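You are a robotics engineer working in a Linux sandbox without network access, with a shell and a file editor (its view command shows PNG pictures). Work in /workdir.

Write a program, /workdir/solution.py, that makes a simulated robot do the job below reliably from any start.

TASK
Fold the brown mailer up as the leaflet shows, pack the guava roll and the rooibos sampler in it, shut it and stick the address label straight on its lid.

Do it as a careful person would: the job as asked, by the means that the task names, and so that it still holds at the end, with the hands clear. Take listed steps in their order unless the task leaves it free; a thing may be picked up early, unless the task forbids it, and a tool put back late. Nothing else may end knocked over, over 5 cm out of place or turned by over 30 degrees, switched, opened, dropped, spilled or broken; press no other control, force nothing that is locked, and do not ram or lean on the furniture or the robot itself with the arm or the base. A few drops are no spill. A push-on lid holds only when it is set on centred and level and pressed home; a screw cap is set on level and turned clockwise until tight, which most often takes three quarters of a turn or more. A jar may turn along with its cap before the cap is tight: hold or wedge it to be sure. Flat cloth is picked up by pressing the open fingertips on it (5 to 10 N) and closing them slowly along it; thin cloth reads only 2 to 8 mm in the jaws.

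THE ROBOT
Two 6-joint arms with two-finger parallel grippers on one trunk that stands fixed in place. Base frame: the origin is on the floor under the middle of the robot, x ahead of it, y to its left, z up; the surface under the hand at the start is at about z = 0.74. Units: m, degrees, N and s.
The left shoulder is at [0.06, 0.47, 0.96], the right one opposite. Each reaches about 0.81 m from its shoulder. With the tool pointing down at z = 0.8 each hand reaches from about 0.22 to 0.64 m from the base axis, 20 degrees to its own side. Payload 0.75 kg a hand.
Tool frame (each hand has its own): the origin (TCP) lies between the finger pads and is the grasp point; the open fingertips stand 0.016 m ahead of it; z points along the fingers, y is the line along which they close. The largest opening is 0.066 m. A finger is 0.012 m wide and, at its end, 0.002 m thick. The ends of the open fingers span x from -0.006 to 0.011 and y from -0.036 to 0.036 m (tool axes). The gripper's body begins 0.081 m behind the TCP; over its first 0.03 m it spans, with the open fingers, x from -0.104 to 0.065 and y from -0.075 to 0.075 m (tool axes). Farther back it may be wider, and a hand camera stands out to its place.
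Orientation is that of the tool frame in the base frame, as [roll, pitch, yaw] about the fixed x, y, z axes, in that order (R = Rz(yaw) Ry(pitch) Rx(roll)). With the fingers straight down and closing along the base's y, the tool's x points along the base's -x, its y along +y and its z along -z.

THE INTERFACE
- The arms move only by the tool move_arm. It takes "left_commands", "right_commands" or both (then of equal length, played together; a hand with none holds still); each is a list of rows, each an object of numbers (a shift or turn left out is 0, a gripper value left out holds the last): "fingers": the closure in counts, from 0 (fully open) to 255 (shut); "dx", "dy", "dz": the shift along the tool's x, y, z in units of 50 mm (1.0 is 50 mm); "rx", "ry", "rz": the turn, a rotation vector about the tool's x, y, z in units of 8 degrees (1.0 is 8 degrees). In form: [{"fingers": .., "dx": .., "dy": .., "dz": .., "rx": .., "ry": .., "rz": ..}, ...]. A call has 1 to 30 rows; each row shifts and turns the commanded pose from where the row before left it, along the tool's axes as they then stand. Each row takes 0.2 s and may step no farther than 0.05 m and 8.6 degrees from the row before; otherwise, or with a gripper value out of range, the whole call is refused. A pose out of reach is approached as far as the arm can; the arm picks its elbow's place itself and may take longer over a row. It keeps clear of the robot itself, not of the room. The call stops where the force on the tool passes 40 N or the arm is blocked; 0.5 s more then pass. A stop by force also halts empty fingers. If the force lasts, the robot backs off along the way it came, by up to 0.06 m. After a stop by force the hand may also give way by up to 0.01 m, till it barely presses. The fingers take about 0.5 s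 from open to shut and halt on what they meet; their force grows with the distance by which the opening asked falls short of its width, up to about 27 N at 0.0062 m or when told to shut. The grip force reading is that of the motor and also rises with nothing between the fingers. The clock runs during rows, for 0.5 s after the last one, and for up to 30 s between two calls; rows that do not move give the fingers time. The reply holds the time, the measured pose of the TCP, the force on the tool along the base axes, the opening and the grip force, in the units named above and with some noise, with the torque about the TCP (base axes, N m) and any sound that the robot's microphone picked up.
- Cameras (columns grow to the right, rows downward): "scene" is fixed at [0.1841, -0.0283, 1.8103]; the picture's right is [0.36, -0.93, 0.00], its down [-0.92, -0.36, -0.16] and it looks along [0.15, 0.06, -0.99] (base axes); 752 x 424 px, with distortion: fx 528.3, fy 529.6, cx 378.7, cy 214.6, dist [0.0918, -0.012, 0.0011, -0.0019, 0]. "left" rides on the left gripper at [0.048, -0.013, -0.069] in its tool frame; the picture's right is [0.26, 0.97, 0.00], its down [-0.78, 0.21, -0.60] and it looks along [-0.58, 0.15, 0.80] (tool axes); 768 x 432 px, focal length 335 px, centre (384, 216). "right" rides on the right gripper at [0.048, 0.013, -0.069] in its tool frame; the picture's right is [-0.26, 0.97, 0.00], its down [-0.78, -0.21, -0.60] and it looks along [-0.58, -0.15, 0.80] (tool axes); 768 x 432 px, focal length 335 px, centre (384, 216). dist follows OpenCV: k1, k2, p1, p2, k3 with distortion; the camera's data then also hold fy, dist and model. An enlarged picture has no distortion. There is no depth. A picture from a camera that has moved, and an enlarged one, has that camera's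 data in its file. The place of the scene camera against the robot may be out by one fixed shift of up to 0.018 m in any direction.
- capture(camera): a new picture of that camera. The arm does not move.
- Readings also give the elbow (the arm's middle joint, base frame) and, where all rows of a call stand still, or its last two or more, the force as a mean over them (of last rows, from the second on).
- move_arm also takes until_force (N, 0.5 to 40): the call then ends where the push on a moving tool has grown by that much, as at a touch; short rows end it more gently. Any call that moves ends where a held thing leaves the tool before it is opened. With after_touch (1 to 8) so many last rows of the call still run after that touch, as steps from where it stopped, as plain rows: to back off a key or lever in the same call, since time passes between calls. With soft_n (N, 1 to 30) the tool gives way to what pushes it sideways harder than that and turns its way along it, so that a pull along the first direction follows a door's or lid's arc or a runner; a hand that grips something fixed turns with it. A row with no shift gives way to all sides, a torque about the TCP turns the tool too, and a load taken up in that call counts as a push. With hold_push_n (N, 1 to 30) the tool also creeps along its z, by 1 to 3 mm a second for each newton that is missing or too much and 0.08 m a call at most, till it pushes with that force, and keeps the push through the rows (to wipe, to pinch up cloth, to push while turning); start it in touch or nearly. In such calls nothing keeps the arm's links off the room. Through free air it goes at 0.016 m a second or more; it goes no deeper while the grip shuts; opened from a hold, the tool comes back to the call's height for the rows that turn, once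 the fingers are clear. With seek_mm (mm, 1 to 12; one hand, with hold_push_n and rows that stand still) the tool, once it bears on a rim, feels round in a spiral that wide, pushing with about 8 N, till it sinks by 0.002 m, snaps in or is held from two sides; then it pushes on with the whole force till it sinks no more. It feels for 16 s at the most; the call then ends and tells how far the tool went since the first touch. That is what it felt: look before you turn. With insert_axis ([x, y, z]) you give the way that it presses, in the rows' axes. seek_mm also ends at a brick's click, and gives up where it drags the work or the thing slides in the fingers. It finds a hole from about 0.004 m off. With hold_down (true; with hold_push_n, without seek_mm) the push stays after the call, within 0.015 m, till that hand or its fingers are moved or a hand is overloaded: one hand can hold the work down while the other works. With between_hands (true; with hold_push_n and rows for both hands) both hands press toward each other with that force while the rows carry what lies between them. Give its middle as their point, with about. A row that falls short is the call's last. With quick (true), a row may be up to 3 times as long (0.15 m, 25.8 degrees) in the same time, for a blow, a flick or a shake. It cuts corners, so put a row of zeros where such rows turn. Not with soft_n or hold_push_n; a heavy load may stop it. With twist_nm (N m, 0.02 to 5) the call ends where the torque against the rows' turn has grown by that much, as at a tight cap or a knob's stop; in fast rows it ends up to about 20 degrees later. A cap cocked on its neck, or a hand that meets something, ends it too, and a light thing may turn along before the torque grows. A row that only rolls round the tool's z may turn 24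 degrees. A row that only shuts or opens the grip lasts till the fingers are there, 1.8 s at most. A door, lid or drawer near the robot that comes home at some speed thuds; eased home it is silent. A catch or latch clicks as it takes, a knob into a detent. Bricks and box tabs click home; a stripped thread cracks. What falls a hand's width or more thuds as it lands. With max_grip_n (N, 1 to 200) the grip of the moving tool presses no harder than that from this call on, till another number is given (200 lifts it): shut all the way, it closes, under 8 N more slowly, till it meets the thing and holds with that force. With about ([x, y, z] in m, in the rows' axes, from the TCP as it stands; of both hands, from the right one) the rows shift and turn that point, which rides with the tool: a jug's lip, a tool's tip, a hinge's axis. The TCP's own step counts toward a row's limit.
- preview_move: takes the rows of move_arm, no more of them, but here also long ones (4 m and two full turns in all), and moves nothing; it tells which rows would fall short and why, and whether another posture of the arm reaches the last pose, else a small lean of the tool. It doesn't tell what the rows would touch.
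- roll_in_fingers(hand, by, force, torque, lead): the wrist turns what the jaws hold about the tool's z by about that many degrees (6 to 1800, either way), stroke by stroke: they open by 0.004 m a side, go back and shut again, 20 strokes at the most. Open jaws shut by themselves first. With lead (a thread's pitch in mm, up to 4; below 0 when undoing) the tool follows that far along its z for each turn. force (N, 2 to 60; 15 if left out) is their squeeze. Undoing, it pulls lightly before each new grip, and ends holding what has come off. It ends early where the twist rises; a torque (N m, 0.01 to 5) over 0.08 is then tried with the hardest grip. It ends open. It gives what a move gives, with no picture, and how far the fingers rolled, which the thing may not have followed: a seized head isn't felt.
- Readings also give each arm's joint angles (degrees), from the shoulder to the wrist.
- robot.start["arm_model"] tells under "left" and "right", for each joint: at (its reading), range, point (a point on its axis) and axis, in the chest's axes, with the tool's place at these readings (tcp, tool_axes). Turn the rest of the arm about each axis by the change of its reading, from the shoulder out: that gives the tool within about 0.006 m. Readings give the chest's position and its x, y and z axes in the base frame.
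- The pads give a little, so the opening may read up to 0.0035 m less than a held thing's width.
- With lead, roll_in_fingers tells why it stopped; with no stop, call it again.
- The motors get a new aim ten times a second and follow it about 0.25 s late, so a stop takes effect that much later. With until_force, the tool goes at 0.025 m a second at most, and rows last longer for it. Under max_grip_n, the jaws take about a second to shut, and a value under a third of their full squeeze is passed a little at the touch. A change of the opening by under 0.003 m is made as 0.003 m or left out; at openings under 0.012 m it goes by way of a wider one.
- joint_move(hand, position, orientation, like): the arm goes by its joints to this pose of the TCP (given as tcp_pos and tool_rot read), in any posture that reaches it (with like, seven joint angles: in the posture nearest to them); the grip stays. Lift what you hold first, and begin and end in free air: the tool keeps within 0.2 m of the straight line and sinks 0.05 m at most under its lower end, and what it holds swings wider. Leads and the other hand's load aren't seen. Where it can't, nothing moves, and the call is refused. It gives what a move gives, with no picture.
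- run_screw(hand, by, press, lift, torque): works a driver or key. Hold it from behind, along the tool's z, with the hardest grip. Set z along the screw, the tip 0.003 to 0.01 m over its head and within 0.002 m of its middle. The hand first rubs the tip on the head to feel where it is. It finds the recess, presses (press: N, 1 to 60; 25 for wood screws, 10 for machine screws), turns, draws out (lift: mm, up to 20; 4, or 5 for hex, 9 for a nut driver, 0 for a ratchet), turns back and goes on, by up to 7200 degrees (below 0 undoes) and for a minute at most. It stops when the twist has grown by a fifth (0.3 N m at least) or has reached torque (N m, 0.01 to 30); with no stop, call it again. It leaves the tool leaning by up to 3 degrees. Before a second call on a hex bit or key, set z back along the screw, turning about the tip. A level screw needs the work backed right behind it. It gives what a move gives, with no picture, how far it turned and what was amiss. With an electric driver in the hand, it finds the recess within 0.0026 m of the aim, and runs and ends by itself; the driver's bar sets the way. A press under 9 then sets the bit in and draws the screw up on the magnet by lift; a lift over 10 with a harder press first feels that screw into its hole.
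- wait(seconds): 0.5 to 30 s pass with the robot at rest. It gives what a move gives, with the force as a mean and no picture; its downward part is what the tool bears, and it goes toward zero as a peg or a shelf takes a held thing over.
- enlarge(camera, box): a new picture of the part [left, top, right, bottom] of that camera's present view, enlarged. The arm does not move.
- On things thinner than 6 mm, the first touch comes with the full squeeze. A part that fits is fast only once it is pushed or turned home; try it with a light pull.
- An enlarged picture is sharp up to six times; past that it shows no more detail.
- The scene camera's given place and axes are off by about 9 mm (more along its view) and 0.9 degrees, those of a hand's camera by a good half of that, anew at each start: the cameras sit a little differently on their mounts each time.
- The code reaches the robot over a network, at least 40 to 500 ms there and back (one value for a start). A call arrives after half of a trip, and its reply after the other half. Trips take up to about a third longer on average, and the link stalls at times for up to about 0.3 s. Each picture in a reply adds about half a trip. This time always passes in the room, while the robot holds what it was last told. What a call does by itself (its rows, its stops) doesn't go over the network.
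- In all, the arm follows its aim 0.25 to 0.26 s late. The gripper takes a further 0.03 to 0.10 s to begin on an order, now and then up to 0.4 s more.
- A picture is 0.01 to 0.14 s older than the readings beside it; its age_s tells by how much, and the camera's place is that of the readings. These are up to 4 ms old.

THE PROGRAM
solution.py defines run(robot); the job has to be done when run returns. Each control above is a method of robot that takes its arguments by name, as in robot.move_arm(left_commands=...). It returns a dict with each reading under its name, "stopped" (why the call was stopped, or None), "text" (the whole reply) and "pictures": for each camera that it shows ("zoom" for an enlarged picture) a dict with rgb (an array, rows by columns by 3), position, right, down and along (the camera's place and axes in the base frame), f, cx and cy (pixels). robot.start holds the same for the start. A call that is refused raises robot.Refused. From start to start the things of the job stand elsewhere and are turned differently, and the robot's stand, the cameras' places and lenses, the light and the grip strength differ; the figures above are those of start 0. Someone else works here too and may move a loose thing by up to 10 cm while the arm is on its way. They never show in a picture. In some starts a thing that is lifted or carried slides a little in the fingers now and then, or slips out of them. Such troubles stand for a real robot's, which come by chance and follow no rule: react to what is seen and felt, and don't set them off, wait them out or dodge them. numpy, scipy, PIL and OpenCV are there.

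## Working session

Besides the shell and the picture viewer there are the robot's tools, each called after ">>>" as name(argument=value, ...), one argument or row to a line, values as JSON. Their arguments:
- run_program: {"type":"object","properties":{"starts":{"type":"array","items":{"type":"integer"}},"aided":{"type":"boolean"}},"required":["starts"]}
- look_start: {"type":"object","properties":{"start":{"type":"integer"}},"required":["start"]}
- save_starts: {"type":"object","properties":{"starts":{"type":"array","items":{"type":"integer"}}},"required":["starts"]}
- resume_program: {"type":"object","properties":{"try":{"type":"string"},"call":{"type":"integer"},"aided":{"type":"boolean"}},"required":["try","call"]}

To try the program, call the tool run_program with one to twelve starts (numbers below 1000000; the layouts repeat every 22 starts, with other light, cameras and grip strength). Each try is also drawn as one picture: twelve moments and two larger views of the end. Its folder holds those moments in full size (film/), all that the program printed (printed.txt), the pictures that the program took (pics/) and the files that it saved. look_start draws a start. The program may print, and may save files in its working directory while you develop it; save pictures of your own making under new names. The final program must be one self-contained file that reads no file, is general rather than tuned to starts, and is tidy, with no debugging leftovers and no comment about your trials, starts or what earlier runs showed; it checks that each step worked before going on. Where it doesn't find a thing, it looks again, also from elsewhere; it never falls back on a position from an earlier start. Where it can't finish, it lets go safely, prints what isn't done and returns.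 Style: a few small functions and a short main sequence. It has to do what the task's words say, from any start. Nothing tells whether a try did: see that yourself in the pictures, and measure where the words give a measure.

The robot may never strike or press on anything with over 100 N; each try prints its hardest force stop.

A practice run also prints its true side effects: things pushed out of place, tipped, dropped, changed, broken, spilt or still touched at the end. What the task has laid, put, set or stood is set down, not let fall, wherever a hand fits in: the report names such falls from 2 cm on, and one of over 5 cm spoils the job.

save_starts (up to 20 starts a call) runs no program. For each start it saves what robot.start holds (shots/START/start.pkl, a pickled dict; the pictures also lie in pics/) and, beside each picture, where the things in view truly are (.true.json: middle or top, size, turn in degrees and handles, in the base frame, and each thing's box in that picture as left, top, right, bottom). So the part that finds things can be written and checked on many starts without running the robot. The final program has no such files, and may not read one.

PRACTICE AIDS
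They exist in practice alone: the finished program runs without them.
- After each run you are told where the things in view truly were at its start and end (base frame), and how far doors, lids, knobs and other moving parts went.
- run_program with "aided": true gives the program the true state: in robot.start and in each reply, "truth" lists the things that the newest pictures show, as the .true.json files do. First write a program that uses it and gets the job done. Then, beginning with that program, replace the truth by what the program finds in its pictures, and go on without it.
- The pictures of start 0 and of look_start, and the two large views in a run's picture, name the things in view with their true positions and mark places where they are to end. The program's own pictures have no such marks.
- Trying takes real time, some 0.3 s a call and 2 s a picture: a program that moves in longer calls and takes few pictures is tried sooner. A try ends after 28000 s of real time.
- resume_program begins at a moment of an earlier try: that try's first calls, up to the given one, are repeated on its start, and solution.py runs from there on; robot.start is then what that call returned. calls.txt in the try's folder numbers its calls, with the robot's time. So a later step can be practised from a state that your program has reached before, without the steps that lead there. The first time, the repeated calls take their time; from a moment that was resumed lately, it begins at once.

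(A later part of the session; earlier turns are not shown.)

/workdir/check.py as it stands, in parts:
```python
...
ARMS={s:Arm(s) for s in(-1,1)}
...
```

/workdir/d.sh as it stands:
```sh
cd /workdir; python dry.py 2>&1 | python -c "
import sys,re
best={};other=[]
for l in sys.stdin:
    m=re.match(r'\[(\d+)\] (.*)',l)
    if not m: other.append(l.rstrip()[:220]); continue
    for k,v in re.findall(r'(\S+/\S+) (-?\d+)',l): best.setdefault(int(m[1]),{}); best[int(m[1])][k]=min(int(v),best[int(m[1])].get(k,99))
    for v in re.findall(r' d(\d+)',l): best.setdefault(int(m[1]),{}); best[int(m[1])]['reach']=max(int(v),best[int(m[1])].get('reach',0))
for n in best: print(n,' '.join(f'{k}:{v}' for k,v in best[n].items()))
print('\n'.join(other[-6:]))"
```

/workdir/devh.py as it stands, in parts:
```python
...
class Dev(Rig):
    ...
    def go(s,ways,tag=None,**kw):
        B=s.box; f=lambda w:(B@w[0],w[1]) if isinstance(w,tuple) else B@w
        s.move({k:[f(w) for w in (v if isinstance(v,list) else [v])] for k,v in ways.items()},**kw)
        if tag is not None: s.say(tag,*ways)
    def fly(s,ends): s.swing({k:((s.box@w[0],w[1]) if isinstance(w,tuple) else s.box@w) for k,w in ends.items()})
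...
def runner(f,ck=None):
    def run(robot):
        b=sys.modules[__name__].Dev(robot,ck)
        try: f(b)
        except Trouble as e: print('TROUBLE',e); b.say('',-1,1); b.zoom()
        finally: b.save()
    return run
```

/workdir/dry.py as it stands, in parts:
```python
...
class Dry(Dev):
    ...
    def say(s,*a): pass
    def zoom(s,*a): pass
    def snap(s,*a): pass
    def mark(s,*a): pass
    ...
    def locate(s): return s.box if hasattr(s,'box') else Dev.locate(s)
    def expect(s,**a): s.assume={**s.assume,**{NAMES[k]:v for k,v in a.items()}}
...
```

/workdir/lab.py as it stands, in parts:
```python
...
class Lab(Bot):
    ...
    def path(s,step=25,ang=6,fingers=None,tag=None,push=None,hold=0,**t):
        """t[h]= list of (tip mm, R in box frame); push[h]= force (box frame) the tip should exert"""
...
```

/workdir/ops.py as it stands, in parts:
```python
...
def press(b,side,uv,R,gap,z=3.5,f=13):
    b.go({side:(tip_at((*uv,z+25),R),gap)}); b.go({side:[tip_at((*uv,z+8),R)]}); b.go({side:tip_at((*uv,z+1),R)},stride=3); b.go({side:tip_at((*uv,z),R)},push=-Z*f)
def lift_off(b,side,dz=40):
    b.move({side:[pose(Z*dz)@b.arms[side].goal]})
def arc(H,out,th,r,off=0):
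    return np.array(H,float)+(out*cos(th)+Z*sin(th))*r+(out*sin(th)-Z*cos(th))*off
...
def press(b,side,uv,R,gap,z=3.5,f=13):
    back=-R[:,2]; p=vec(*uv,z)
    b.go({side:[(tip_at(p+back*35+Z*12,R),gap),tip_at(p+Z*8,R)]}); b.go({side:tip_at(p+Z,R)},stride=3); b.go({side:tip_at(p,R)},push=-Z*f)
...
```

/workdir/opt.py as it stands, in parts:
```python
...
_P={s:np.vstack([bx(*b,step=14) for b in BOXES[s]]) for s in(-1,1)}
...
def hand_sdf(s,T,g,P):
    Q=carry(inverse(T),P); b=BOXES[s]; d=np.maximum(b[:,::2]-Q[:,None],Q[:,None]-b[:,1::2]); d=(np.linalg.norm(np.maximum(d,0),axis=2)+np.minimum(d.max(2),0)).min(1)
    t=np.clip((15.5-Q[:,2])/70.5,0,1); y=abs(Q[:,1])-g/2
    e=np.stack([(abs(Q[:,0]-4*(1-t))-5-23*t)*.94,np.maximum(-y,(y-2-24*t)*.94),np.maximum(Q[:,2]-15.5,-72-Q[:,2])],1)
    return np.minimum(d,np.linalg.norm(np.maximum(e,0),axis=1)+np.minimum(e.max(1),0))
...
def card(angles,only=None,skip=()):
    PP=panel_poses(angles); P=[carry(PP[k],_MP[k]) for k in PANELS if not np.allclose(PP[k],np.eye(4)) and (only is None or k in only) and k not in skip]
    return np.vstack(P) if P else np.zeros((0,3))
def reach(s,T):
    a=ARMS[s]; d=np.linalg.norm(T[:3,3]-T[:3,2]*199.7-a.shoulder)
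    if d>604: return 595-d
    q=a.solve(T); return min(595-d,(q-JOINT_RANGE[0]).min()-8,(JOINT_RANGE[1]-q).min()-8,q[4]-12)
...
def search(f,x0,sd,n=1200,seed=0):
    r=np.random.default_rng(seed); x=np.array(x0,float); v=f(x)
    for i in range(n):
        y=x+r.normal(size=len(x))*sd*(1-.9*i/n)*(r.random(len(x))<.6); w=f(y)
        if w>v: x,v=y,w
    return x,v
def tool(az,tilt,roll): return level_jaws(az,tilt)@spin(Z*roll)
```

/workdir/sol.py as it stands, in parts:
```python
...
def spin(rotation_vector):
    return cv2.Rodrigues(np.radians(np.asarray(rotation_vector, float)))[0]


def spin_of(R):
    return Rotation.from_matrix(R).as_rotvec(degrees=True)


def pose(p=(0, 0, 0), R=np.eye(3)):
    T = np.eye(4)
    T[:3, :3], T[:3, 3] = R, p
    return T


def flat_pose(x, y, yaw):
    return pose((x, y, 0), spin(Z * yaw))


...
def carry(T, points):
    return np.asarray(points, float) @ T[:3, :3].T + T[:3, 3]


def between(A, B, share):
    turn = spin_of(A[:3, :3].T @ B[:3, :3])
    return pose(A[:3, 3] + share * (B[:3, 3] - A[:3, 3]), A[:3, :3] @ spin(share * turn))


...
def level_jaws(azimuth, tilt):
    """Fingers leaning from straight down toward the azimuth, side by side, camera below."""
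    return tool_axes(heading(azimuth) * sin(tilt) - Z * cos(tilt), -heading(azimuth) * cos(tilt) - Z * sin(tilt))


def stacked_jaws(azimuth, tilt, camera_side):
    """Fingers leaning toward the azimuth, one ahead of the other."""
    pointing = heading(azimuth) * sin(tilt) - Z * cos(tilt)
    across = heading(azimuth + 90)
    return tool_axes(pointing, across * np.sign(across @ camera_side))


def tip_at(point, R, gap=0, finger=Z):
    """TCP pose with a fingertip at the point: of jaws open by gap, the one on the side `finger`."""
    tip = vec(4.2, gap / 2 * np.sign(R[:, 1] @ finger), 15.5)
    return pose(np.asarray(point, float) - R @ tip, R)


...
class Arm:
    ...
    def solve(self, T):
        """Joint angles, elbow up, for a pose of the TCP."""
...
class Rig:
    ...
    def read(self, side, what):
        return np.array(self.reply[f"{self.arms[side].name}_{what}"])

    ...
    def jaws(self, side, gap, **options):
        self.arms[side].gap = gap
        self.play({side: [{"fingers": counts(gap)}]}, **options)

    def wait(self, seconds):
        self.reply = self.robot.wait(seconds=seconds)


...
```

>>> resume_program(
  try="039_start21",
  call=46,
  aided=true,
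)

```text
start 21: the program ran to its end; ended at 184 s after 25 calls; force stops 0; side effects: parcel left side is still touched; picture: runs/041_start21/film.png
truly, at the start (base frame, m): brown mailer middle [0.325, -0.013, 0.741], turned -91.0 degrees; guava roll middle [0.374, 0.287, 0.748], turned 177.0 degrees; brown mailer inside top [0.329, -0.013, 0.743], turned -91.0 degrees; rooibos sampler middle [0.407, 0.42, 0.749], turned 110.0 degrees; address label middle [0.282, -0.319, 0.815], turned -119.0 degrees; brown mailer right outer wall middle [0.322, -0.136, 0.741], turned to -0.0 degrees (shut 90.0, open 0.0); brown mailer back wall middle [0.411, -0.015, 0.741], turned to -0.0 degrees (shut 90.0, open 0.0); brown mailer right back ear middle [0.407, -0.13, 0.741], turned to 0.0 degrees (shut 90.0, open 0.0); brown mailer right wall top middle [0.322, -0.169, 0.741], turned to 0.0 degrees (shut 90.0, open 0.0); brown mailer front wall middle [0.239, -0.011, 0.741], turned to 0.0 degrees (shut 90.0, open 0.0); brown mailer right front ear middle [0.238, -0.126, 0.741], turned to -0.0 degrees (shut 90.0, open 0.0); brown mailer right inner wall middle [0.321, -0.201, 0.741], turned to 0.0 degrees (shut 90.0, open 0.0); brown mailer right lid wing middle [0.494, -0.12, 0.741], turned to 0.0 degrees (shut 90.0, open 0.0); brown mailer lid middle [0.496, -0.017, 0.741], turned to -0.0 degrees (shut 90.0, open 0.0); brown mailer left outer wall middle [0.328, 0.11, 0.741], turned to -0.0 degrees (shut 90.0, open 0.0); brown mailer left back ear middle [0.412, 0.1, 0.741], turned to 0.0 degrees (shut 90.0, open 0.0)
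truly, at the end (base frame, m): brown mailer middle [0.424, 0.003, 0.742], turned -97.0 degrees; guava roll middle [0.374, 0.287, 0.748], turned 177.0 degrees; brown mailer inside top [0.428, 0.003, 0.743], turned -97.0 degrees; rooibos sampler middle [0.407, 0.42, 0.749], turned 110.0 degrees; address label middle [0.282, -0.319, 0.815], turned -119.0 degrees; brown mailer left outer wall middle [0.439, 0.125, 0.741], turned to -0.0 degrees (shut 90.0, open 0.0); brown mailer left back ear middle [0.499, 0.11, 0.769], turned to -1.1 degrees (shut 90.0, open 0.0); brown mailer left wall top middle [0.443, 0.158, 0.741], turned to 0.2 degrees (shut 90.0, open 0.0); brown mailer left front ear middle [0.379, 0.125, 0.77], turned to -0.8 degrees (shut 90.0, open 0.0); brown mailer left inner wall middle [0.447, 0.19, 0.742], turned to 0.1 degrees (shut 90.0, open 0.0); brown mailer left lid wing middle [0.507, 0.097, 0.855], turned to 7.7 degrees (shut 90.0, open 0.0); brown mailer front wall middle [0.365, 0.011, 0.771], turned to 84.7 degrees (shut 90.0, open 0.0); brown mailer back wall middle [0.484, -0.004, 0.771], turned to 81.3 degrees (shut 90.0, open 0.0); brown mailer lid middle [0.497, -0.006, 0.854], turned to 0.3 degrees (shut 90.0, open 0.0); brown mailer tuck flap middle [0.508, -0.007, 0.934], turned to 0.1 degrees (shut 90.0, open 0.0); brown mailer right front ear middle [0.35, -0.103, 0.77], turned to -0.8 degrees (shut 90.0, open 0.0)
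truly, parts that move: brown mailer right outer wall turns from 90 (shut) to 0 (open) degrees: -0 at the start, -0 to 0.8 on the way, 0.6 at the end; brown mailer back wall turns from 90 (shut) to 0 (open) degrees: -0 at the start, -0 to 83.7 on the way, 81.3 at the end; brown mailer right back ear turns from 90 (shut) to 0 (open) degrees: 0 at the start, -10 to 0.1 on the way, -1.1 at the end; brown mailer right wall top turns from 90 (shut) to 0 (open) degrees: 0 at the start, -0.1 to 0 on the way, -0 at the end; brown mailer front wall turns from 90 (shut) to 0 (open) degrees: 0 at the start, 0 to 141.9 on the way, 84.7 at the end; brown mailer right front ear turns from 90 (shut) to 0 (open) degrees: -0 at the start, -11.7 to 1.4 on the way, -0.8 at the end; brown mailer right inner wall turns from 90 (shut) to 0 (open) degrees: 0 at the start, 0 to 0.1 on the way, 0.1 at the end; brown mailer right lid wing turns from 90 (shut) to 0 (open) degrees: 0 at the start, 0 to 0.1 on the way, 0.1 at the end
[88] over L e[-3  8  6] F[-14   2  13] g2 [2 0 2] y-90 LLidG=-5 LbE=-3 RbE=-3 bW=138 fW=21 lid@=146
[119] wait [3 0 2] y-90 LLidG=-6 LbE=-10 RbE=-10 bW=141 fW=21 lid@=146
[122] back L e[-2 -2 -1] F[ -4 -10   5] g2 [3 0 3] y-90 t1 LLidG=-4 bW=88 fW=21 lid@=88
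[126] carried L e[-1 -1 -1] F[ -3 -12   3] g2 [ -5 -10  12] y-98 t10 LLidG=8 bW=76 lid@=86
[130] out L e[ 2 -2  1] F[ 3 12 -9] g25 [-5 -9  1] y-98 LLidG=8 bW=81 fW=21 lid@=82
CKPT front0 041_start21 call 59
[142] under R e[1 2 4] F[16 -4  5] g66 [0 0 2] y-98 LLidG=8 bW=81 fW=21 lid@=82
[144] 30 R e[ 1 -3 -1] F[ 0 -1 -8] g66 [0 0 2] y-98 LLidG=8 bW=81 fW=33 lid@=82
[145] 60 R e[ 0 -8 -5] F[ -3  -2 -11] g66 [0 1 3] y-98 t1 LLidG=8 bW=81 fW=50 lid@=81
[146] 90 R e[ -1 -10  -2] F[18 -9  1] g66 [0 1 4] y-97 t1 LLidG=8 bW=81 fW=77 lid@=82
[148] 120 R e[-4 -9  4] F[18 -9  4] g66 [1 1 2] y-97 LLidG=8 bW=81 fW=108 lid@=82
[149] 140 R e[-5 -7  6] F[18 -9  6] g66 [1 1 2] y-97 LLidG=8 bW=81 fW=129 lid@=82
[150] 158 R e[-7 -9 13] F[ 22 -13  12] g66 [1 1 2] y-97 LLidG=8 LfE=-5 RfE=-3 bW=81 fW=139 lid@=82
[181] wait [1 3 2] y-97 LLidG=8 LfE=-12 RfE=-12 bW=81 fW=142 lid@=82
[184] off R e[-1 -2  0] F[-8  2 -5] g66 [1 3 2] y-97 LLidG=8 bW=81 fW=85 lid@=82
CKPT walls 041_start21 call 70
```

```bash
cd /workdir && cp solution.py v/s_front.py
cat > solution.py <<'E'
import sys; sys.path.insert(0,'/workdir')
from ops import *
CK='walls'
def ear_pose(s,e,phi,az,tilt=48,r=42,z=38):
    R=level_jaws(90+s*(90-az),tilt)
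    return tip_at(vec(s*90,e*61,z)+r*vec(s*cos(phi),-e*sin(phi),0)+5*vec(s*sin(phi),e*cos(phi),0),R)
def main(b):
    b.locate(); b.expect(wallb=82,wallf=85,wingL=8); RH=stacked_jaws(180,20,Y)
    lift_off(b,1,70); lift_off(b,-1,15); b.go({-1:tip_at((-170,10,60),level_jaws(0,45))})
    b.fly({1:(tip_at((50,-12,90),RH),0)}); press(b,1,(35,-12),RH,0,3,14); b.locate()
    for e,azs in((1,(0,0,12,30,45,52)),(-1,(10,5,5,5,5,5))):
        P=[ear_pose(-1,e,p,a) for p,a in zip((-20,15,55,95,130,165),azs)]
        b.go({-1:[pose((-30,0,30))@P[0],P[0]]},tag='at')
        b.expect(**{'earL'+'fb'[e>0]:100})
        for p in P[1:]: b.go({-1:p},stride=10,tag='ear')
        b.zoom((-40,0,30),400); b.wait(5)
        b.go({-1:[P[4],pose(Z*10)@P[3],pose((-25,0,35))@P[3],tip_at((-160,0,75),level_jaws(10,48))]},stride=15,tag='off')
    b.zoom((-40,0,30),400); b.mark('earsL')
run=runner(main,CK)
E
sh d.sh
```

```text
13 L.f-/earLb:9
15 L.f+/earLb:-9 L.f-/earLb:-9 L.cam/earLf:-9
FAIL step 3 of 4 [-56.1  38.4  51.5] a pose is past a joint's stop of the left arm
[  45.7   40.    99.1 -176.     7.1  176.5]
['File "/workdir/solution.py", line 15, in main\n    for p in P[1:]: b.go({-1:p},stride=10,tag=\'ear\')', 'File "/workdir/dry.py", line 31, in move\n    import traceback; print([l.strip() for l in traceback.format_stack(
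```

```bash
cd /workdir && cat > v/o2.py <<'E'
import sys; sys.path.insert(0,'/workdir')
from opt import *
Bs=[flat_pose(430,-40,-90),flat_pose(400,60,-90)]
base={('wall',1):88,('wall',-1):86,('wing',-1):8}
def ear_pose(e,phi,R,r=43,z=38): return tip_at(vec(-90,e*59,z)+r*vec(-cos(phi),-e*sin(phi),0)+5*vec(-sin(phi),e*cos(phi),0),R)
def path(x,e):
    K=[pose(R=tool(*x[3*i:3*i+3])) for i in range(3)]; o=[]
    for phi in(-20,20,55,90,112,135,160):
        R=(between(K[0],K[1],(phi+20)/110) if phi<=90 else between(K[1],K[2],(phi-90)/70))[:3,:3]; o.append((phi,ear_pose(e,phi,R)))
    return o,K
for e,x0s in((1,([0,48,0,5,45,30,80,28,170],[0,48,0,5,45,-30,80,28,-170],[0,50,0,10,50,0,20,55,0])),(-1,([0,48,0,0,48,0,0,45,0],[0,20,-90,0,20,-90,0,20,-90]))):
    C=card({**base,**({('ear',-1,1):88} if e<0 else {})},skip=[('ear',-1,e)]); C=C[C[:,0]<60]
    EAR={p:card({**base,('ear',-1,e):max(p,.1)},only=[('ear',-1,e)]) for p in(-20,20,55,90,112,135,160)}
    def f(x,show=0):
        P,K=path(x,e)
        c=[min(hand_sdf(-1,T,0,C).min()+(8 if p>150 else 0) for p,T in P),min(hand_sdf(-1,T,0,EAR[p]).min() for p,T in P)+18,min(reach(-1,B@T) for B in Bs for p,T in P)+8,min(carry(T,opt._P[-1])[:,2].min() for p,T in P)-10]
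        turn=sum(np.linalg.norm(spin_of(A[:3,:3].T@B[:3,:3])) for A,B in zip(K,K[1:]))
        if show: print(e,x.round(),np.array(c),turn)
        return min(min(c),18)-turn*.015
    import opt
    for x0 in x0s:
        x,v=search(f,x0,np.array([10,6,15]*3),400); f(x,1)
E
time python v/o2.py
```

```text
1 [-19.  47. -28.  30.  44.  50.  96.  29. 200.] [ 7.8 18.4  7.6 44.1] 154.63517901399453
1 [ -16.   46.  -36.   55.   24.  -57.   98.   27. -177.] [12.8 17.5 12.9 48.6] 250.4897775961573
1 [ -5.  44.   7.   8.  57.   7.  27.  61. -16.] [17.1 18.8 19.3 16.9] 54.77343791239453
-1 [ 13.  28. -40.  22.  29. -31.   3.  39.  18.] [14.6 16.3 14.5 48.5] 71.49411807725484
-1 [ -34.   25. -138.   45.   21.  -82.   14.   33.  -25.] [ 9.3 14.5  9.6 65.2] 119.55926880128956
real	0m12.743s
user	0m12.881s
sys	0m0.056s
```

```bash
cd /workdir && cat > solution.py <<'E'
import sys; sys.path.insert(0,'/workdir')
from ops import *
CK='walls'
def ear_pose(s,e,phi,az,tilt,roll,r=43,z=38):
    R=level_jaws(90+s*(90-az),tilt)@spin(Z*roll*-s)
    return tip_at(vec(s*90,e*60,z)+r*vec(s*cos(phi),-e*sin(phi),0)+5*vec(s*sin(phi),e*cos(phi),0),R)
EAR={1:((-20,-5,45,0),(20,0,49,0),(55,4,53,0),(90,8,56,0),(125,16,58,-8),(160,25,60,-16)),-1:((-20,10,40,0),(20,10,40,0),(55,10,40,0),(90,10,40,0),(125,8,42,0),(160,5,45,0))}
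def main(b):
    b.locate(); b.expect(wallb=82,wallf=85,wingL=8); RH=stacked_jaws(180,20,Y)
    lift_off(b,1,70); lift_off(b,-1,15); b.go({-1:tip_at((-170,10,60),level_jaws(0,45))})
    b.fly({1:(tip_at((50,-12,90),RH),0)}); press(b,1,(35,-12),RH,0,3,14); b.locate()
    for e in(1,-1):
        P=[ear_pose(-1,e,*a) for a in EAR[e]]
        b.go({-1:[pose((-30,0,30))@P[0],P[0]]},tag='at')
        for p,a in zip(P[1:],EAR[e][1:]): b.expect(**{'earL'+'fb'[e>0]:a[0]+8}); b.go({-1:p},stride=10,tag='ear')
        b.zoom((-40,0,30),400); b.wait(8); b.expect(**{'earL'+'fb'[e>0]:88})
        b.go({-1:[pose(Z*30)@P[4],pose(Z*35)@P[3],tip_at((-160,0,75),level_jaws(10,48))]},stride=15,tag='off')
    b.zoom((-40,0,30),400); b.mark('earsL')
run=runner(main,CK)
E
sh d.sh
```

```text
14 L.f-/earLb:9 L.f+/earLf:11
15 L.f+/earLb:6 L.f-/earLb:3 L.f+/earLf:4 L.f-/earLf:0 L.f-/wallf:0
17 L.f+/earLb:11 L.f+/earLf:8 L.f-/earLf:8
```

>>> resume_program(
  try="041_start21",
  call=70,
  aided=true,
)

```text
start 21: the program ran to its end; ended at 235 s after 26 calls; force stops 0; side effects: parcel is still touched; picture: runs/042_start21/film.png
truly, at the start (base frame, m): brown mailer middle [0.325, -0.013, 0.741], turned -91.0 degrees; guava roll middle [0.374, 0.287, 0.748], turned 177.0 degrees; brown mailer inside top [0.329, -0.013, 0.743], turned -91.0 degrees; rooibos sampler middle [0.407, 0.42, 0.749], turned 110.0 degrees; address label middle [0.282, -0.319, 0.815], turned -119.0 degrees; brown mailer right outer wall middle [0.322, -0.136, 0.741], turned to -0.0 degrees (shut 90.0, open 0.0); brown mailer back wall middle [0.411, -0.015, 0.741], turned to -0.0 degrees (shut 90.0, open 0.0); brown mailer right back ear middle [0.407, -0.13, 0.741], turned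 to 0.0 degrees (shut 90.0, open 0.0); brown mailer right wall top middle [0.322, -0.169, 0.741], turned to 0.0 degrees (shut 90.0, open 0.0); brown mailer front wall middle [0.239, -0.011, 0.741], turned to 0.0 degrees (shut 90.0, open 0.0); brown mailer right front ear middle [0.238, -0.126, 0.741], turned to -0.0 degrees (shut 90.0, open 0.0); brown mailer right inner wall middle [0.321, -0.201, 0.741], turned to 0.0 degrees (shut 90.0, open 0.0); brown mailer right lid wing middle [0.494, -0.12, 0.741], turned to 0.0 degrees (shut 90.0, open 0.0); brown mailer lid middle [0.496, -0.017, 0.741], turned to -0.0 degrees (shut 90.0, open 0.0); brown mailer left outer wall middle [0.328, 0.11, 0.741], turned to -0.0 degrees (shut 90.0, open 0.0); brown mailer left back ear middle [0.412, 0.1, 0.741], turned to 0.0 degrees (shut 90.0, open 0.0)
truly, at the end (base frame, m): brown mailer middle [0.433, -0.001, 0.741], turned -105.0 degrees; guava roll middle [0.374, 0.287, 0.748], turned 177.0 degrees; brown mailer inside top [0.437, -0.002, 0.743], turned -105.0 degrees; rooibos sampler middle [0.407, 0.42, 0.749], turned 110.0 degrees; address label middle [0.282, -0.319, 0.815], turned -119.0 degrees; brown mailer front wall middle [0.376, 0.014, 0.771], turned to 84.7 degrees (shut 90.0, open 0.0); brown mailer right outer wall middle [0.402, -0.12, 0.742], turned to 0.9 degrees (shut 90.0, open 0.0); brown mailer left front ear middle [0.407, 0.124, 0.77], turned to 4.6 degrees (shut 90.0, open 0.0); brown mailer right front ear middle [0.346, -0.097, 0.77], turned to -0.8 degrees (shut 90.0, open 0.0); brown mailer back wall middle [0.498, -0.019, 0.769], turned to 68.9 degrees (shut 90.0, open 0.0); brown mailer left inner wall middle [0.481, 0.18, 0.742], turned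 to 0.1 degrees (shut 90.0, open 0.0); brown mailer left wall top middle [0.473, 0.149, 0.742], turned to 1.0 degrees (shut 90.0, open 0.0); brown mailer left outer wall middle [0.465, 0.117, 0.741], turned to -0.0 degrees (shut 90.0, open 0.0); brown mailer right back ear middle [0.469, -0.13, 0.768], turned to -1.1 degrees (shut 90.0, open 0.0); brown mailer right wall top middle [0.393, -0.152, 0.742], turned to -0.0 degrees (shut 90.0, open 0.0); brown mailer left back ear middle [0.498, 0.075, 0.777], turned to 87.8 degrees (shut 90.0, open 0.0)
truly, parts that move: brown mailer right outer wall turns from 90 (shut) to 0 (open) degrees: -0 at the start, -0 to 1.3 on the way, 0.9 at the end; brown mailer back wall turns from 90 (shut) to 0 (open) degrees: -0 at the start, -0 to 91.6 on the way, 68.9 at the end; brown mailer right back ear turns from 90 (shut) to 0 (open) degrees: 0 at the start, -10 to 0.1 on the way, -1.1 at the end; brown mailer right wall top turns from 90 (shut) to 0 (open) degrees: 0 at the start, -0.1 to 0 on the way, -0 at the end; brown mailer front wall turns from 90 (shut) to 0 (open) degrees: 0 at the start, 0 to 141.9 on the way, 84.7 at the end; brown mailer right front ear turns from 90 (shut) to 0 (open) degrees: -0 at the start, -11.7 to 1.4 on the way, -0.8 at the end; brown mailer right inner wall turns from 90 (shut) to 0 (open) degrees: 0 at the start, 0 to 0.1 on the way, 0.1 at the end; brown mailer right lid wing turns from 90 (shut) to 0 (open) degrees: 0 at the start, 0 to 0.1 on the way, 0.1 at the end
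[197] at L e[ 0  0 -1] F[ -4 -15   5] g0 [0 0 1] y-97 LLidG=8 bW=81 fW=85 lid@=81
[198] ear L e[-1  2 -1] F[ 3 16 -7] g0 [0 0 1] y-97 LLidG=8 LbE=11 bW=92 fW=85 lid@=92
[200] ear L e[-2  1 -1] F[ 1 14 -9] g0 [0 0 1] y-97 LLidG=8 LbE=50 bW=92 fW=85 lid@=92
[201] ear L e[-1  0 -1] F[ 3 13 -9] g0 [0 0 1] y-97 LLidG=8 LbE=90 bW=85 fW=85 lid@=85
[202] ear L e[-1 -1  0] F[ 3 10 -8] g0 [0 0 1] y-97 LLidG=8 LbE=120 bW=74 fW=85 lid@=75
[204] ear L e[ 0 -1  0] F[ -7 -11   5] g0 [0 0 1] y-97 LLidG=8 LbE=148 bW=68 fW=85 lid@=69
[215] off L e[-2  1  0] F[ 4 12 -8] g0 [0 0 1] y-97 LbE=88 bW=68 fW=85
[217] at L e[-1 -1  1] F[-5 -7  5] g0 [0 0 1] y-97 LbE=88 bW=68 fW=85
[218] ear L e[ 0 -2  1] F[ -2 -12   6] g0 [0 0 1] y-97 LbE=88 LfE=10 bW=68 fW=93
[219] ear L e[-3 -4  0] F[ -9 -15   6] g0 [1 5 2] y-100 t1 LbE=88 LfE=18 bW=69 fW=103
[221] ear L e[-4 -3 -1] F[-13 -17   9] g0 [ 5 12  4] y-104 t1 LWT=4 LbE=88 LfE=17 LoW=-5 bW=69 fW=112
[222] ear L e[ 0 -1  1] F[ -8 -12   6] g0 [ 6 13  2] y-105 LbE=88 LfE=5 bW=69 fW=111
[223] ear L e[-1  2 -1] F[1 1 4] g0 [ 6 13  1] y-105 LbE=88 LfE=5 bW=69 fW=99
[235] off L e[1 0 1] F[1 3 5] g0 [ 6 13  1] y-105 LbE=88 LfE=5 bW=69 fW=85
CKPT earsL 042_start21 call 96
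```

View /workdir/v/last.png

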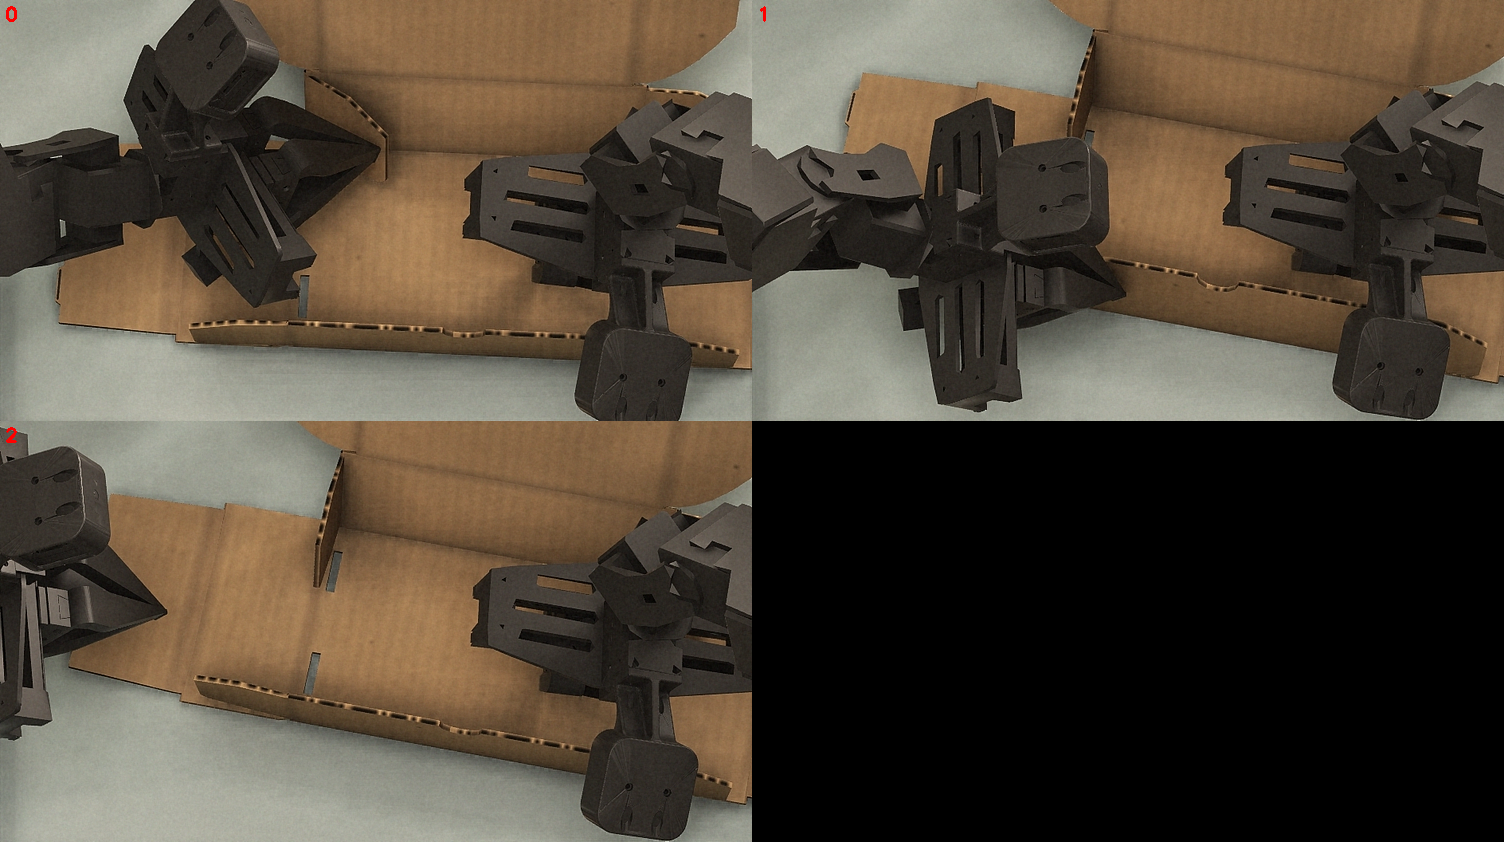

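```bash
cd /workdir && python - <<'E'
s=open('solution.py').read()
s=s.replace("def ear_pose(s,e,phi,az,tilt,roll,r=43,z=38):","def ear_pose(s,e,phi,az,tilt,roll,z,r=44):")
s=s.replace("e*60,z","e*57.5,z")
import re
s=re.sub(r"EAR=.*\n","EAR={1:((-20,-22,48,0,12),(20,-10,50,0,13),(55,4,52,0,16),(90,8,54,0,19),(125,16,54,-4,17),(160,22,54,-8,14)),-1:((-20,26,46,0,11),(20,22,46,0,12),(55,16,46,0,16),(90,10,46,0,19),(125,0,46,0,16),(160,-12,48,0,12))}\n",s)
open('solution.py','w').write(s)
E
sh d.sh;  ALL=1 python dry.py | grep -E '^\[15' | awk 'NR%4==0' | sed 's/R: d[^,]*,//' | cut -c1-150
```

```text
14 L.f-/earLb:7 L.f+/earLf:9
15 L.f-/earLb:4 L.f+/earLb:6 L.rail/earLf:2 L.cam/table:13 L.rail/wallf:1 L.rail/wingL:6 L.f+/earLf:5 L.f-/earLf:5 L.f-/wallf:8
17 L.f+/earLb:-9 L.f-/earLb:-6 L.rail/wingL:8 L.f+/earLf:-9 L.f-/earLf:-9

[15] | L: d514 q[  59   63 -120],  L.f+/earLb 6, L.f-/earLb 4
[15] | L: d451 q[  80   48 -129], R: d497 q[  19   38 -139]
[15] | L: d438 q[  94   40 -130],  L.rail/earLf 12
[15] | L: d451 q[ 104   32 -125],  L.f+/earLb 7, L.f-/earLb 9, L.rail/wallf 1, L.rail/earLf 3, L.rail/wingL 10, L.cam/table 13
[15] | L: d351 q[ 110   31 -146],  L.f+/earLf 5, L.f-/earLf 7
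[15] | L: d398 q[  89   35 -131], R: d497 q[  19   38 -139]
[15] | L: d439 q[  75   41 -122],  L.rail/wingL 8
[15] | L: d470 q[  67   51 -123],  L.f+/earLf 8, L.f-/wallf 8, L.f-/earLf 5, L.rail/wingL 9
```

```bash
cd /workdir && python - <<'E'
s=open('solution.py').read()
s=s.replace("(90,8,54,0,19),(125,16,54,-4,17),(160,22,54,-8,14)","(90,5,52,0,19),(125,9,52,0,17),(160,15,52,0,15)")
s=s.replace("[pose(Z*30)@P[4],pose(Z*35)@P[3],","[P[4],P[3],pose((-25,0,10))@P[3],")
open('solution.py','w').write(s)
E
sh d.sh
```

```text
14 L.f-/earLb:7 L.f+/earLf:9
15 L.f-/earLb:4 L.f+/earLb:6 L.rail/earLf:1 L.rail/wingL:-4 L.f+/wingL:11 L.f+/earLf:5 L.f-/earLf:5 L.f-/wallf:8
17 L.f+/earLb:-9 L.f-/earLb:-9 L.f+/earLf:-9 L.f-/earLf:-9
```

>>> resume_program(
  try="041_start21",
  call=70,
  aided=true,
)

```text
start 21: the program ran to its end; ended at 235 s after 26 calls; force stops 0; side effects: parcel is still touched; picture: runs/043_start21/film.png
truly, at the start (base frame, m): brown mailer middle [0.325, -0.013, 0.741], turned -91.0 degrees; guava roll middle [0.374, 0.287, 0.748], turned 177.0 degrees; brown mailer inside top [0.329, -0.013, 0.743], turned -91.0 degrees; rooibos sampler middle [0.407, 0.42, 0.749], turned 110.0 degrees; address label middle [0.282, -0.319, 0.815], turned -119.0 degrees; brown mailer right outer wall middle [0.322, -0.136, 0.741], turned to -0.0 degrees (shut 90.0, open 0.0); brown mailer back wall middle [0.411, -0.015, 0.741], turned to -0.0 degrees (shut 90.0, open 0.0); brown mailer right back ear middle [0.407, -0.13, 0.741], turned to 0.0 degrees (shut 90.0, open 0.0); brown mailer right wall top middle [0.322, -0.169, 0.741], turned to 0.0 degrees (shut 90.0, open 0.0); brown mailer front wall middle [0.239, -0.011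, 0.741], turned to 0.0 degrees (shut 90.0, open 0.0); brown mailer right front ear middle [0.238, -0.126, 0.741], turned to -0.0 degrees (shut 90.0, open 0.0); brown mailer right inner wall middle [0.321, -0.201, 0.741], turned to 0.0 degrees (shut 90.0, open 0.0); brown mailer right lid wing middle [0.494, -0.12, 0.741], turned to 0.0 degrees (shut 90.0, open 0.0); brown mailer lid middle [0.496, -0.017, 0.741], turned to -0.0 degrees (shut 90.0, open 0.0); brown mailer left outer wall middle [0.328, 0.11, 0.741], turned to -0.0 degrees (shut 90.0, open 0.0); brown mailer left back ear middle [0.412, 0.1, 0.741], turned to 0.0 degrees (shut 90.0, open 0.0)
truly, at the end (base frame, m): brown mailer middle [0.421, 0.006, 0.741], turned -97.0 degrees; guava roll middle [0.374, 0.287, 0.748], turned 177.0 degrees; brown mailer inside top [0.425, 0.006, 0.743], turned -97.0 degrees; rooibos sampler middle [0.407, 0.42, 0.749], turned 110.0 degrees; address label middle [0.282, -0.319, 0.815], turned -119.0 degrees; brown mailer front wall middle [0.361, 0.013, 0.77], turned to 81.0 degrees (shut 90.0, open 0.0); brown mailer right outer wall middle [0.407, -0.116, 0.742], turned to 0.0 degrees (shut 90.0, open 0.0); brown mailer left wall top middle [0.44, 0.161, 0.742], turned to 0.2 degrees (shut 90.0, open 0.0); brown mailer left inner wall middle [0.443, 0.193, 0.742], turned to 0.1 degrees (shut 90.0, open 0.0); brown mailer back wall middle [0.484, -0.001, 0.77], turned to 76.3 degrees (shut 90.0, open 0.0); brown mailer right front ear middle [0.347, -0.101, 0.769], turned to -0.8 degrees (shut 90.0, open 0.0); brown mailer left outer wall middle [0.436, 0.128, 0.742], turned to 0.0 degrees (shut 90.0, open 0.0); brown mailer left front ear middle [0.396, 0.099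, 0.773], turned to 92.7 degrees (shut 90.0, open 0.0); brown mailer left back ear middle [0.47, 0.09, 0.775], turned to 92.7 degrees (shut 90.0, open 0.0); brown mailer right back ear middle [0.471, -0.115, 0.769], turned to -1.1 degrees (shut 90.0, open 0.0); brown mailer left lid wing middle [0.514, 0.099, 0.854], turned to 7.7 degrees (shut 90.0, open 0.0)
truly, parts that move: brown mailer right outer wall turns from 90 (shut) to 0 (open) degrees: -0 at the start, -0 to -0 on the way, 0 at the end; brown mailer back wall turns from 90 (shut) to 0 (open) degrees: -0 at the start, -0 to 83.7 on the way, 76.3 at the end; brown mailer right back ear turns from 90 (shut) to 0 (open) degrees: 0 at the start, -1.1 to 0 on the way, -1.1 at the end; brown mailer right wall top turns from 90 (shut) to 0 (open) degrees: 0 at the start, 0 to 0 on the way, -0 at the end; brown mailer front wall turns from 90 (shut) to 0 (open) degrees: 0 at the start, 0 to 87.4 on the way, 81 at the end; brown mailer right front ear turns from 90 (shut) to 0 (open) degrees: -0 at the start, -0.8 to -0 on the way, -0.8 at the end; brown mailer right inner wall turns from 90 (shut) to 0 (open) degrees: 0 at the start, 0 to 0 on the way, 0 at the end; brown mailer right lid wing turns from 90 (shut) to 0 (open) degrees: 0 at the start, 0 to 0.1 on the way, 0.1 at the end
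[197] at L e[-1  0 -1] F[ -6 -21   6] g0 [0 0 1] y-97 LLidG=8 bW=81 fW=85 lid@=81
[199] ear L e[-1  2 -2] F[ 5 17 -9] g0 [0 0 1] y-97 LLidG=8 LbE=21 bW=84 fW=85 lid@=84
[200] ear L e[-2  0 -1] F[ 2 14 -9] g0 [0 0 1] y-97 LLidG=8 LbE=55 bW=84 fW=85 lid@=84
[201] ear L e[-1 -1 -1] F[  3  13 -10] g0 [0 0 1] y-97 LLidG=8 LbE=90 bW=83 fW=85 lid@=83
[202] ear L e[-1 -1  0] F[ -7 -12   6] g0 [0 0 1] y-97 LLidG=8 LbE=123 bW=79 fW=85 lid@=80
[204] ear L e[-1 -1  0] F[ -7 -12   5] g0 [0 0 1] y-97 LLidG=8 LbE=155 bW=76 fW=85 lid@=77
[215] off L e[-1  1 -1] F[ 3 12 -7] g0 [0 0 1] y-97 LLidG=8 LbE=93 bW=76 fW=85 lid@=77
[217] at L e[ 0 -2  2] F[-5 -7  6] g0 [0 0 1] y-97 LbE=93 bW=76 fW=85
[218] ear L e[ 0 -2  0] F[ -2 -10   6] g0 [0 0 1] y-97 LbE=93 LfE=18 bW=76 fW=87
[220] ear L e[-2 -1  1] F[ -3 -10   5] g0 [0 0 1] y-97 LbE=93 LfE=54 bW=76 fW=87
[221] ear L e[-3 -2  1] F[ -6 -11   4] g0 [0 0 1] y-97 LbE=93 LfE=89 bW=76 fW=86
[222] ear L e[-2  2  2] F[ -6 -10   5] g0 [0 0 1] y-97 LbE=93 LfE=123 bW=76 fW=81
[223] ear L e[-3  2 -1] F[ -6 -11   6] g0 [0 0 1] y-97 LbE=93 LfE=156 bW=76 fW=81
[235] off L e[ 0 -1 -2] F[ 5 12 -7] g0 [0 0 1] y-97 LLidG=8 LbE=93 LfE=93 bW=76 fW=81 lid@=77
CKPT earsL 043_start21 call 96
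```

```bash
cd /workdir && cp solution.py v/s_ears.py
cat > solution.py <<'E'
import sys; sys.path.insert(0,'/workdir')
from ops import *
CK='earsL'
def side_pose(s,a,be,r,tilt,gap,lead=False,v=-8):
    out=X*s; p=arc(arc(arc(vec(s*93.3,v,1.5),out,a,59.1),out,a+be/2,6.8),out,a+be,r,1.5)
    return tip_at(p,stacked_jaws(90+90*s,tilt,Y),gap,-out if lead else out),gap
def main(b):
    b.locate(); b.expect(wallb=78,wallf=82,wingL=8,earLf=93,earLb=93); RH=stacked_jaws(180,20,Y); s=-1
    lift_off(b,1,15); press(b,1,(62,-12),RH,0,3,16)
    P=lambda *a:side_pose(s,*a)
    def go(*a,**k): b.expect(outerL=min(a[0],90),topL=a[1]/2,innerL=a[1]/2); b.go({s:P(*a)},tag=f'{a[:2]}',**k)
    b.fly({s:P(20,0,76,8,66)}); b.locate()
    b.go({s:P(5,0,71,8,66)}); b.go({s:P(-.3,0,70,8,66)},stride=4); b.go({s:P(-.3,0,46,8,66)},stride=6)
    for a in((10,0,47,10,66),(25,0,48,25,66),(45,0,47,42,50),(70,0,45,42,32),(93,0,44,38,32),(94,40,44,35,32),(94,80,44,35,32),(94,120,44,30,32)): go(*a,stride=10)
    b.zoom((-40,0,30),400); b.wait(3)
    b.go({s:[P(94,80,44,35,32),P(85,50,44,35,32),P(45,45,44,35,32),P(30,35,60,35,32)]},tag='off',stride=15,rest=2)
    b.zoom((-40,0,30),400); b.mark('prefold')
    b.go({s:P(36,40,44,35,66,1)})
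    for a in((60,55,42,35,66,1),(93,60,42,25,66,1),(93,90,42,20,60,1),(91,115,42,12,48,1),(90,140,42,5,34,1),(90,160,42,0,22,1)): go(*a,stride=8)
    b.zoom((-40,0,30),400); b.snap(s)
    go(90,180,42,0,8,1,stride=4); print(b.reply['text'][-200:]); b.jaws(s,0); b.say('shut',s); print(b.reply['text'][-200:])
    b.jaws(s,40); b.say('open'); lift_off(b,s,70); b.say('up'); b.snap(s); b.zoom((-40,0,30),400); b.mark('sideL')
run=runner(main,CK)
E
sh d.sh
```

```text
13 L.f-/guava:15
11 L.f+/outerL:5 L.f+/topL:12 L.f-/innerL:-9
FAIL step 3 of 5 [-174.1  -12.2   67.4] a pose is past a joint's stop of the left arm
[  30.    31.1   98.9   28.1   44.9 -176. ]
['File "/workdir/solution.py", line 14, in main\n    for a in((10,0,47,10,66),(25,0,48,25,66),(45,0,47,42,50),(70,0,45,42,32),(93,0,44,38,32),(94,40,44,35,32),(94,80,44,35,32),(94,120,44,30,32)): go(*a,stride=10)', 'File
```

```bash
cd /workdir && sed -i 's/stacked_jaws(90+90\*s,tilt,Y)/stacked_jaws(90+s*(90-.45*max(tilt-8,0)),tilt,Y)/' solution.py && sh d.sh; ALL=1 python dry.py | grep -E '^\[(11|16|18)' | awk 'NR%4==0' | sed 's/R: d[^,]*,//' | cut -c1-170
```

```text
13 L.f-/guava:15
11 L.f+/outerL:5 L.f+/topL:12 L.f-/innerL:-9
FAIL step 4 of 5 [-173.5   -9.1   76.3] a pose is past a joint's stop of the left arm
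[  29.1   29.   101.9   33.8   41.1 -174.2]
['File "/workdir/solution.py", line 14, in main\n    for a in((10,0,47,10,66),(25,0,48,25,66),(45,0,47,42,50),(70,0,45,42,32),(93,0,44,38,32),(94,40,44,35,32),(94,80,44,35,32),(94,120,44,30,32)): go(*a,stride=10)', 'File
```

```bash
cd /workdir && python - <<'E'
from check import *
for B in(flat_pose(430,0,-90),flat_pose(370,0,-90),flat_pose(370,60,-90)):
  print(B[:2,3])
  for u,z,t in((-230,0,8),(-175,80,35),(-175,80,42),(-125,90,30),(-90,20,0)):
    print(u,t,[int(ARMS[-1].solve(B@tip_at((u,-8,z),stacked_jaws(az,t,Y)))[5]) for az in(0,10,20,30,40)])
E
```

```text
[430.   0.]
-230 8 [-158, -147, -135, -123, -110]
-175 35 [167, 172, 179, -171, -154]
-175 42 [154, 155, 154, 151, 138]
-125 30 [-173, -163, -150, -132, -107]
-90 0 [-133, -123, -113, -103, -93]
[370.   0.]
-230 8 [-155, -143, -131, -118, -105]
-175 35 [162, 166, 171, 176, -172]
-175 42 [146, 145, 142, 132, 108]
-125 30 [-174, -163, -148, -126, -92]
-90 0 [-128, -118, -108, -97, -87]
[370.  60.]
-230 8 [-166, -155, -143, -130, -116]
-175 35 [153, 157, 159, 161, 158]
-175 42 [140, 139, 137, 130, 117]
-125 30 [174, -176, -165, -148, -117]
-90 0 [-132, -122, -112, -102, -92]
```

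```bash
cd /workdir && cat > solution.py <<'E'
import sys; sys.path.insert(0,'/workdir')
from ops import *
CK='earsL'
def side_pose(s,a,be,r,tilt,gap,lead=False,v=-8):
    out=X*s; p=arc(arc(arc(vec(s*93.3,v,1.5),out,a,59.1),out,a+be/2,6.8),out,a+be,r,1.5)
    return tip_at(p,stacked_jaws(90+s*(90-.6*tilt),tilt,Y),gap,-out if lead else out),gap
def main(b):
    b.locate(); b.expect(wallb=78,wallf=82,wingL=8,earLf=93,earLb=93); RH=stacked_jaws(180,20,Y); s=-1
    lift_off(b,1,15); press(b,1,(62,-12),RH,0,3,16)
    P=lambda *a:side_pose(s,*a)
    def go(*a,**k): b.expect(outerL=min(a[0],90),topL=a[1]/2,innerL=a[1]/2); b.go({s:P(*a)},tag=f'{a[:2]}',**k)
    b.fly({s:P(20,0,76,8,66)}); b.locate()
    b.go({s:P(5,0,71,8,66)}); b.go({s:P(-.3,0,70,8,66)},stride=4); b.go({s:P(-.3,0,46,8,66)},stride=6)
    for a in((10,0,48,8,66),(25,0,50,10,66),(45,0,50,12,66),(70,0,47,14,66),(88,0,44,14,66)): go(*a,stride=10)
    b.go({s:[P(60,0,50,14,66),P(32,0,62,14,66)]},tag='off',stride=15,rest=2); b.mark('prefold'); b.expect(outerL=43)
    b.go({s:[pose((-20,0,25))@P(32,0,62,14,66)[0],pose((-10,0,45))@P(32,0,62,14,66,1)[0],pose((-10,0,0))@P(32,0,62,14,66,1)[0]]})
    b.zoom((-40,0,30),400)
    for a in((42,0,46,15,66,1),(65,0,44,20,66,1),(92,0,42,25,66,1),(93,30,42,25,66,1),(93,60,42,25,66,1),(93,90,42,20,60,1),(91,115,42,12,48,1),(90,140,42,5,34,1),(90,160,42,0,22,1)): go(*a,stride=8)
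    b.zoom((-40,0,30),400); b.snap(s)
    go(90,180,42,0,8,1,stride=4); print(b.reply['text'][-200:]); b.jaws(s,0); b.say('shut',s); print(b.reply['text'][-200:])
    b.jaws(s,40); b.say('open'); lift_off(b,s,70); b.say('up'); b.snap(s); b.zoom((-40,0,30),400); b.mark('sideL')
run=runner(main,CK)
E
sh d.sh; ALL=1 python dry.py | grep -E '^\[(11|16|18)' | awk 'NR%4==0' | sed 's/R: d[^,]*,//' | cut -c1-170
```

```text
13 L.f-/guava:16
11 L.f+/outerL:4 L.f+/topL:1 L.f-/innerL:-9 L.f+/innerL:-9 L.f-/outerL:-9 L.f-/topL:-1 L.f-/earLf:3 L.rail/R.rail:28 L.f-/earLb:8 L.f+/earLf:1 L.f+/earLb:7
15 L.f+/innerL:4
chest position: [0.0001, -0.0002, 0.9599]
chest axes: [[1.0, -0.0001, 0.0], [0.0001, 1.0, 0.0], [0.0, 0.0, 1.0]]
 angles: [54.3, 28.5, 0.0, 58.0, 0.0, 94.4, 54.2]
right_elbow: [0.174, -0.3109, 1.1949]
chest position: [0.0001, -0.0002, 0.9599]
chest axes: [[1.0, -0.0001, 0.0], [0.0001, 1.0, 0.0], [0.0, 0.0, 1.0]]
[11] | L: d456 q[  10   47 -153],  L.f+/outerL 11, L.f+/topL 11, L.f-/innerL 1
[11] | L: d459 q[  11   50 -152], R: d476 q[  21   35 -143]
[11] | L: d472 q[  12   54 -148], R: d476 q[  21   35 -143]
[11] | L: d495 q[  12   58 -143], R: d476 q[  21   35 -143]
[16] | L: d446 q[  15   50 -156], R: d476 q[  21   35 -143]
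[11] | L: d412 q[  18   44 -166], R: d476 q[  21   35 -143]
[11] | L: d421 q[  19   44 -161], R: d476 q[  21   35 -143]
[11] | L: d426 q[  25   43 -158], R: d476 q[  21   35 -143]
[11] | L: d434 q[  28   39 -154],  L.f+/innerL 11
[11] | L: d446 q[  27   38 -151],  L.f+/innerL 10
[11] | L: d464 q[  22   40 -147],  L.f+/innerL 5, L.f-/earLf 11, L.f-/outerL 5, L.f-/topL 9
[11] | L: d506 q[   8   54 -141],  L.f+/innerL 9, L.f-/earLf 4, L.f-/outerL -9, L.f-/topL 3, L.f-/innerL 9
[11] | L: d522 q[   0   61 -140],  L.f+/earLf 10, L.f+/topL 11, L.f+/innerL 9, L.f-/earLf 3, L.f-/earLb 9, L.f-/outerL -9, L.f-/topL -0, L.f-/innerL 5, L.rail/R.rail 31
```

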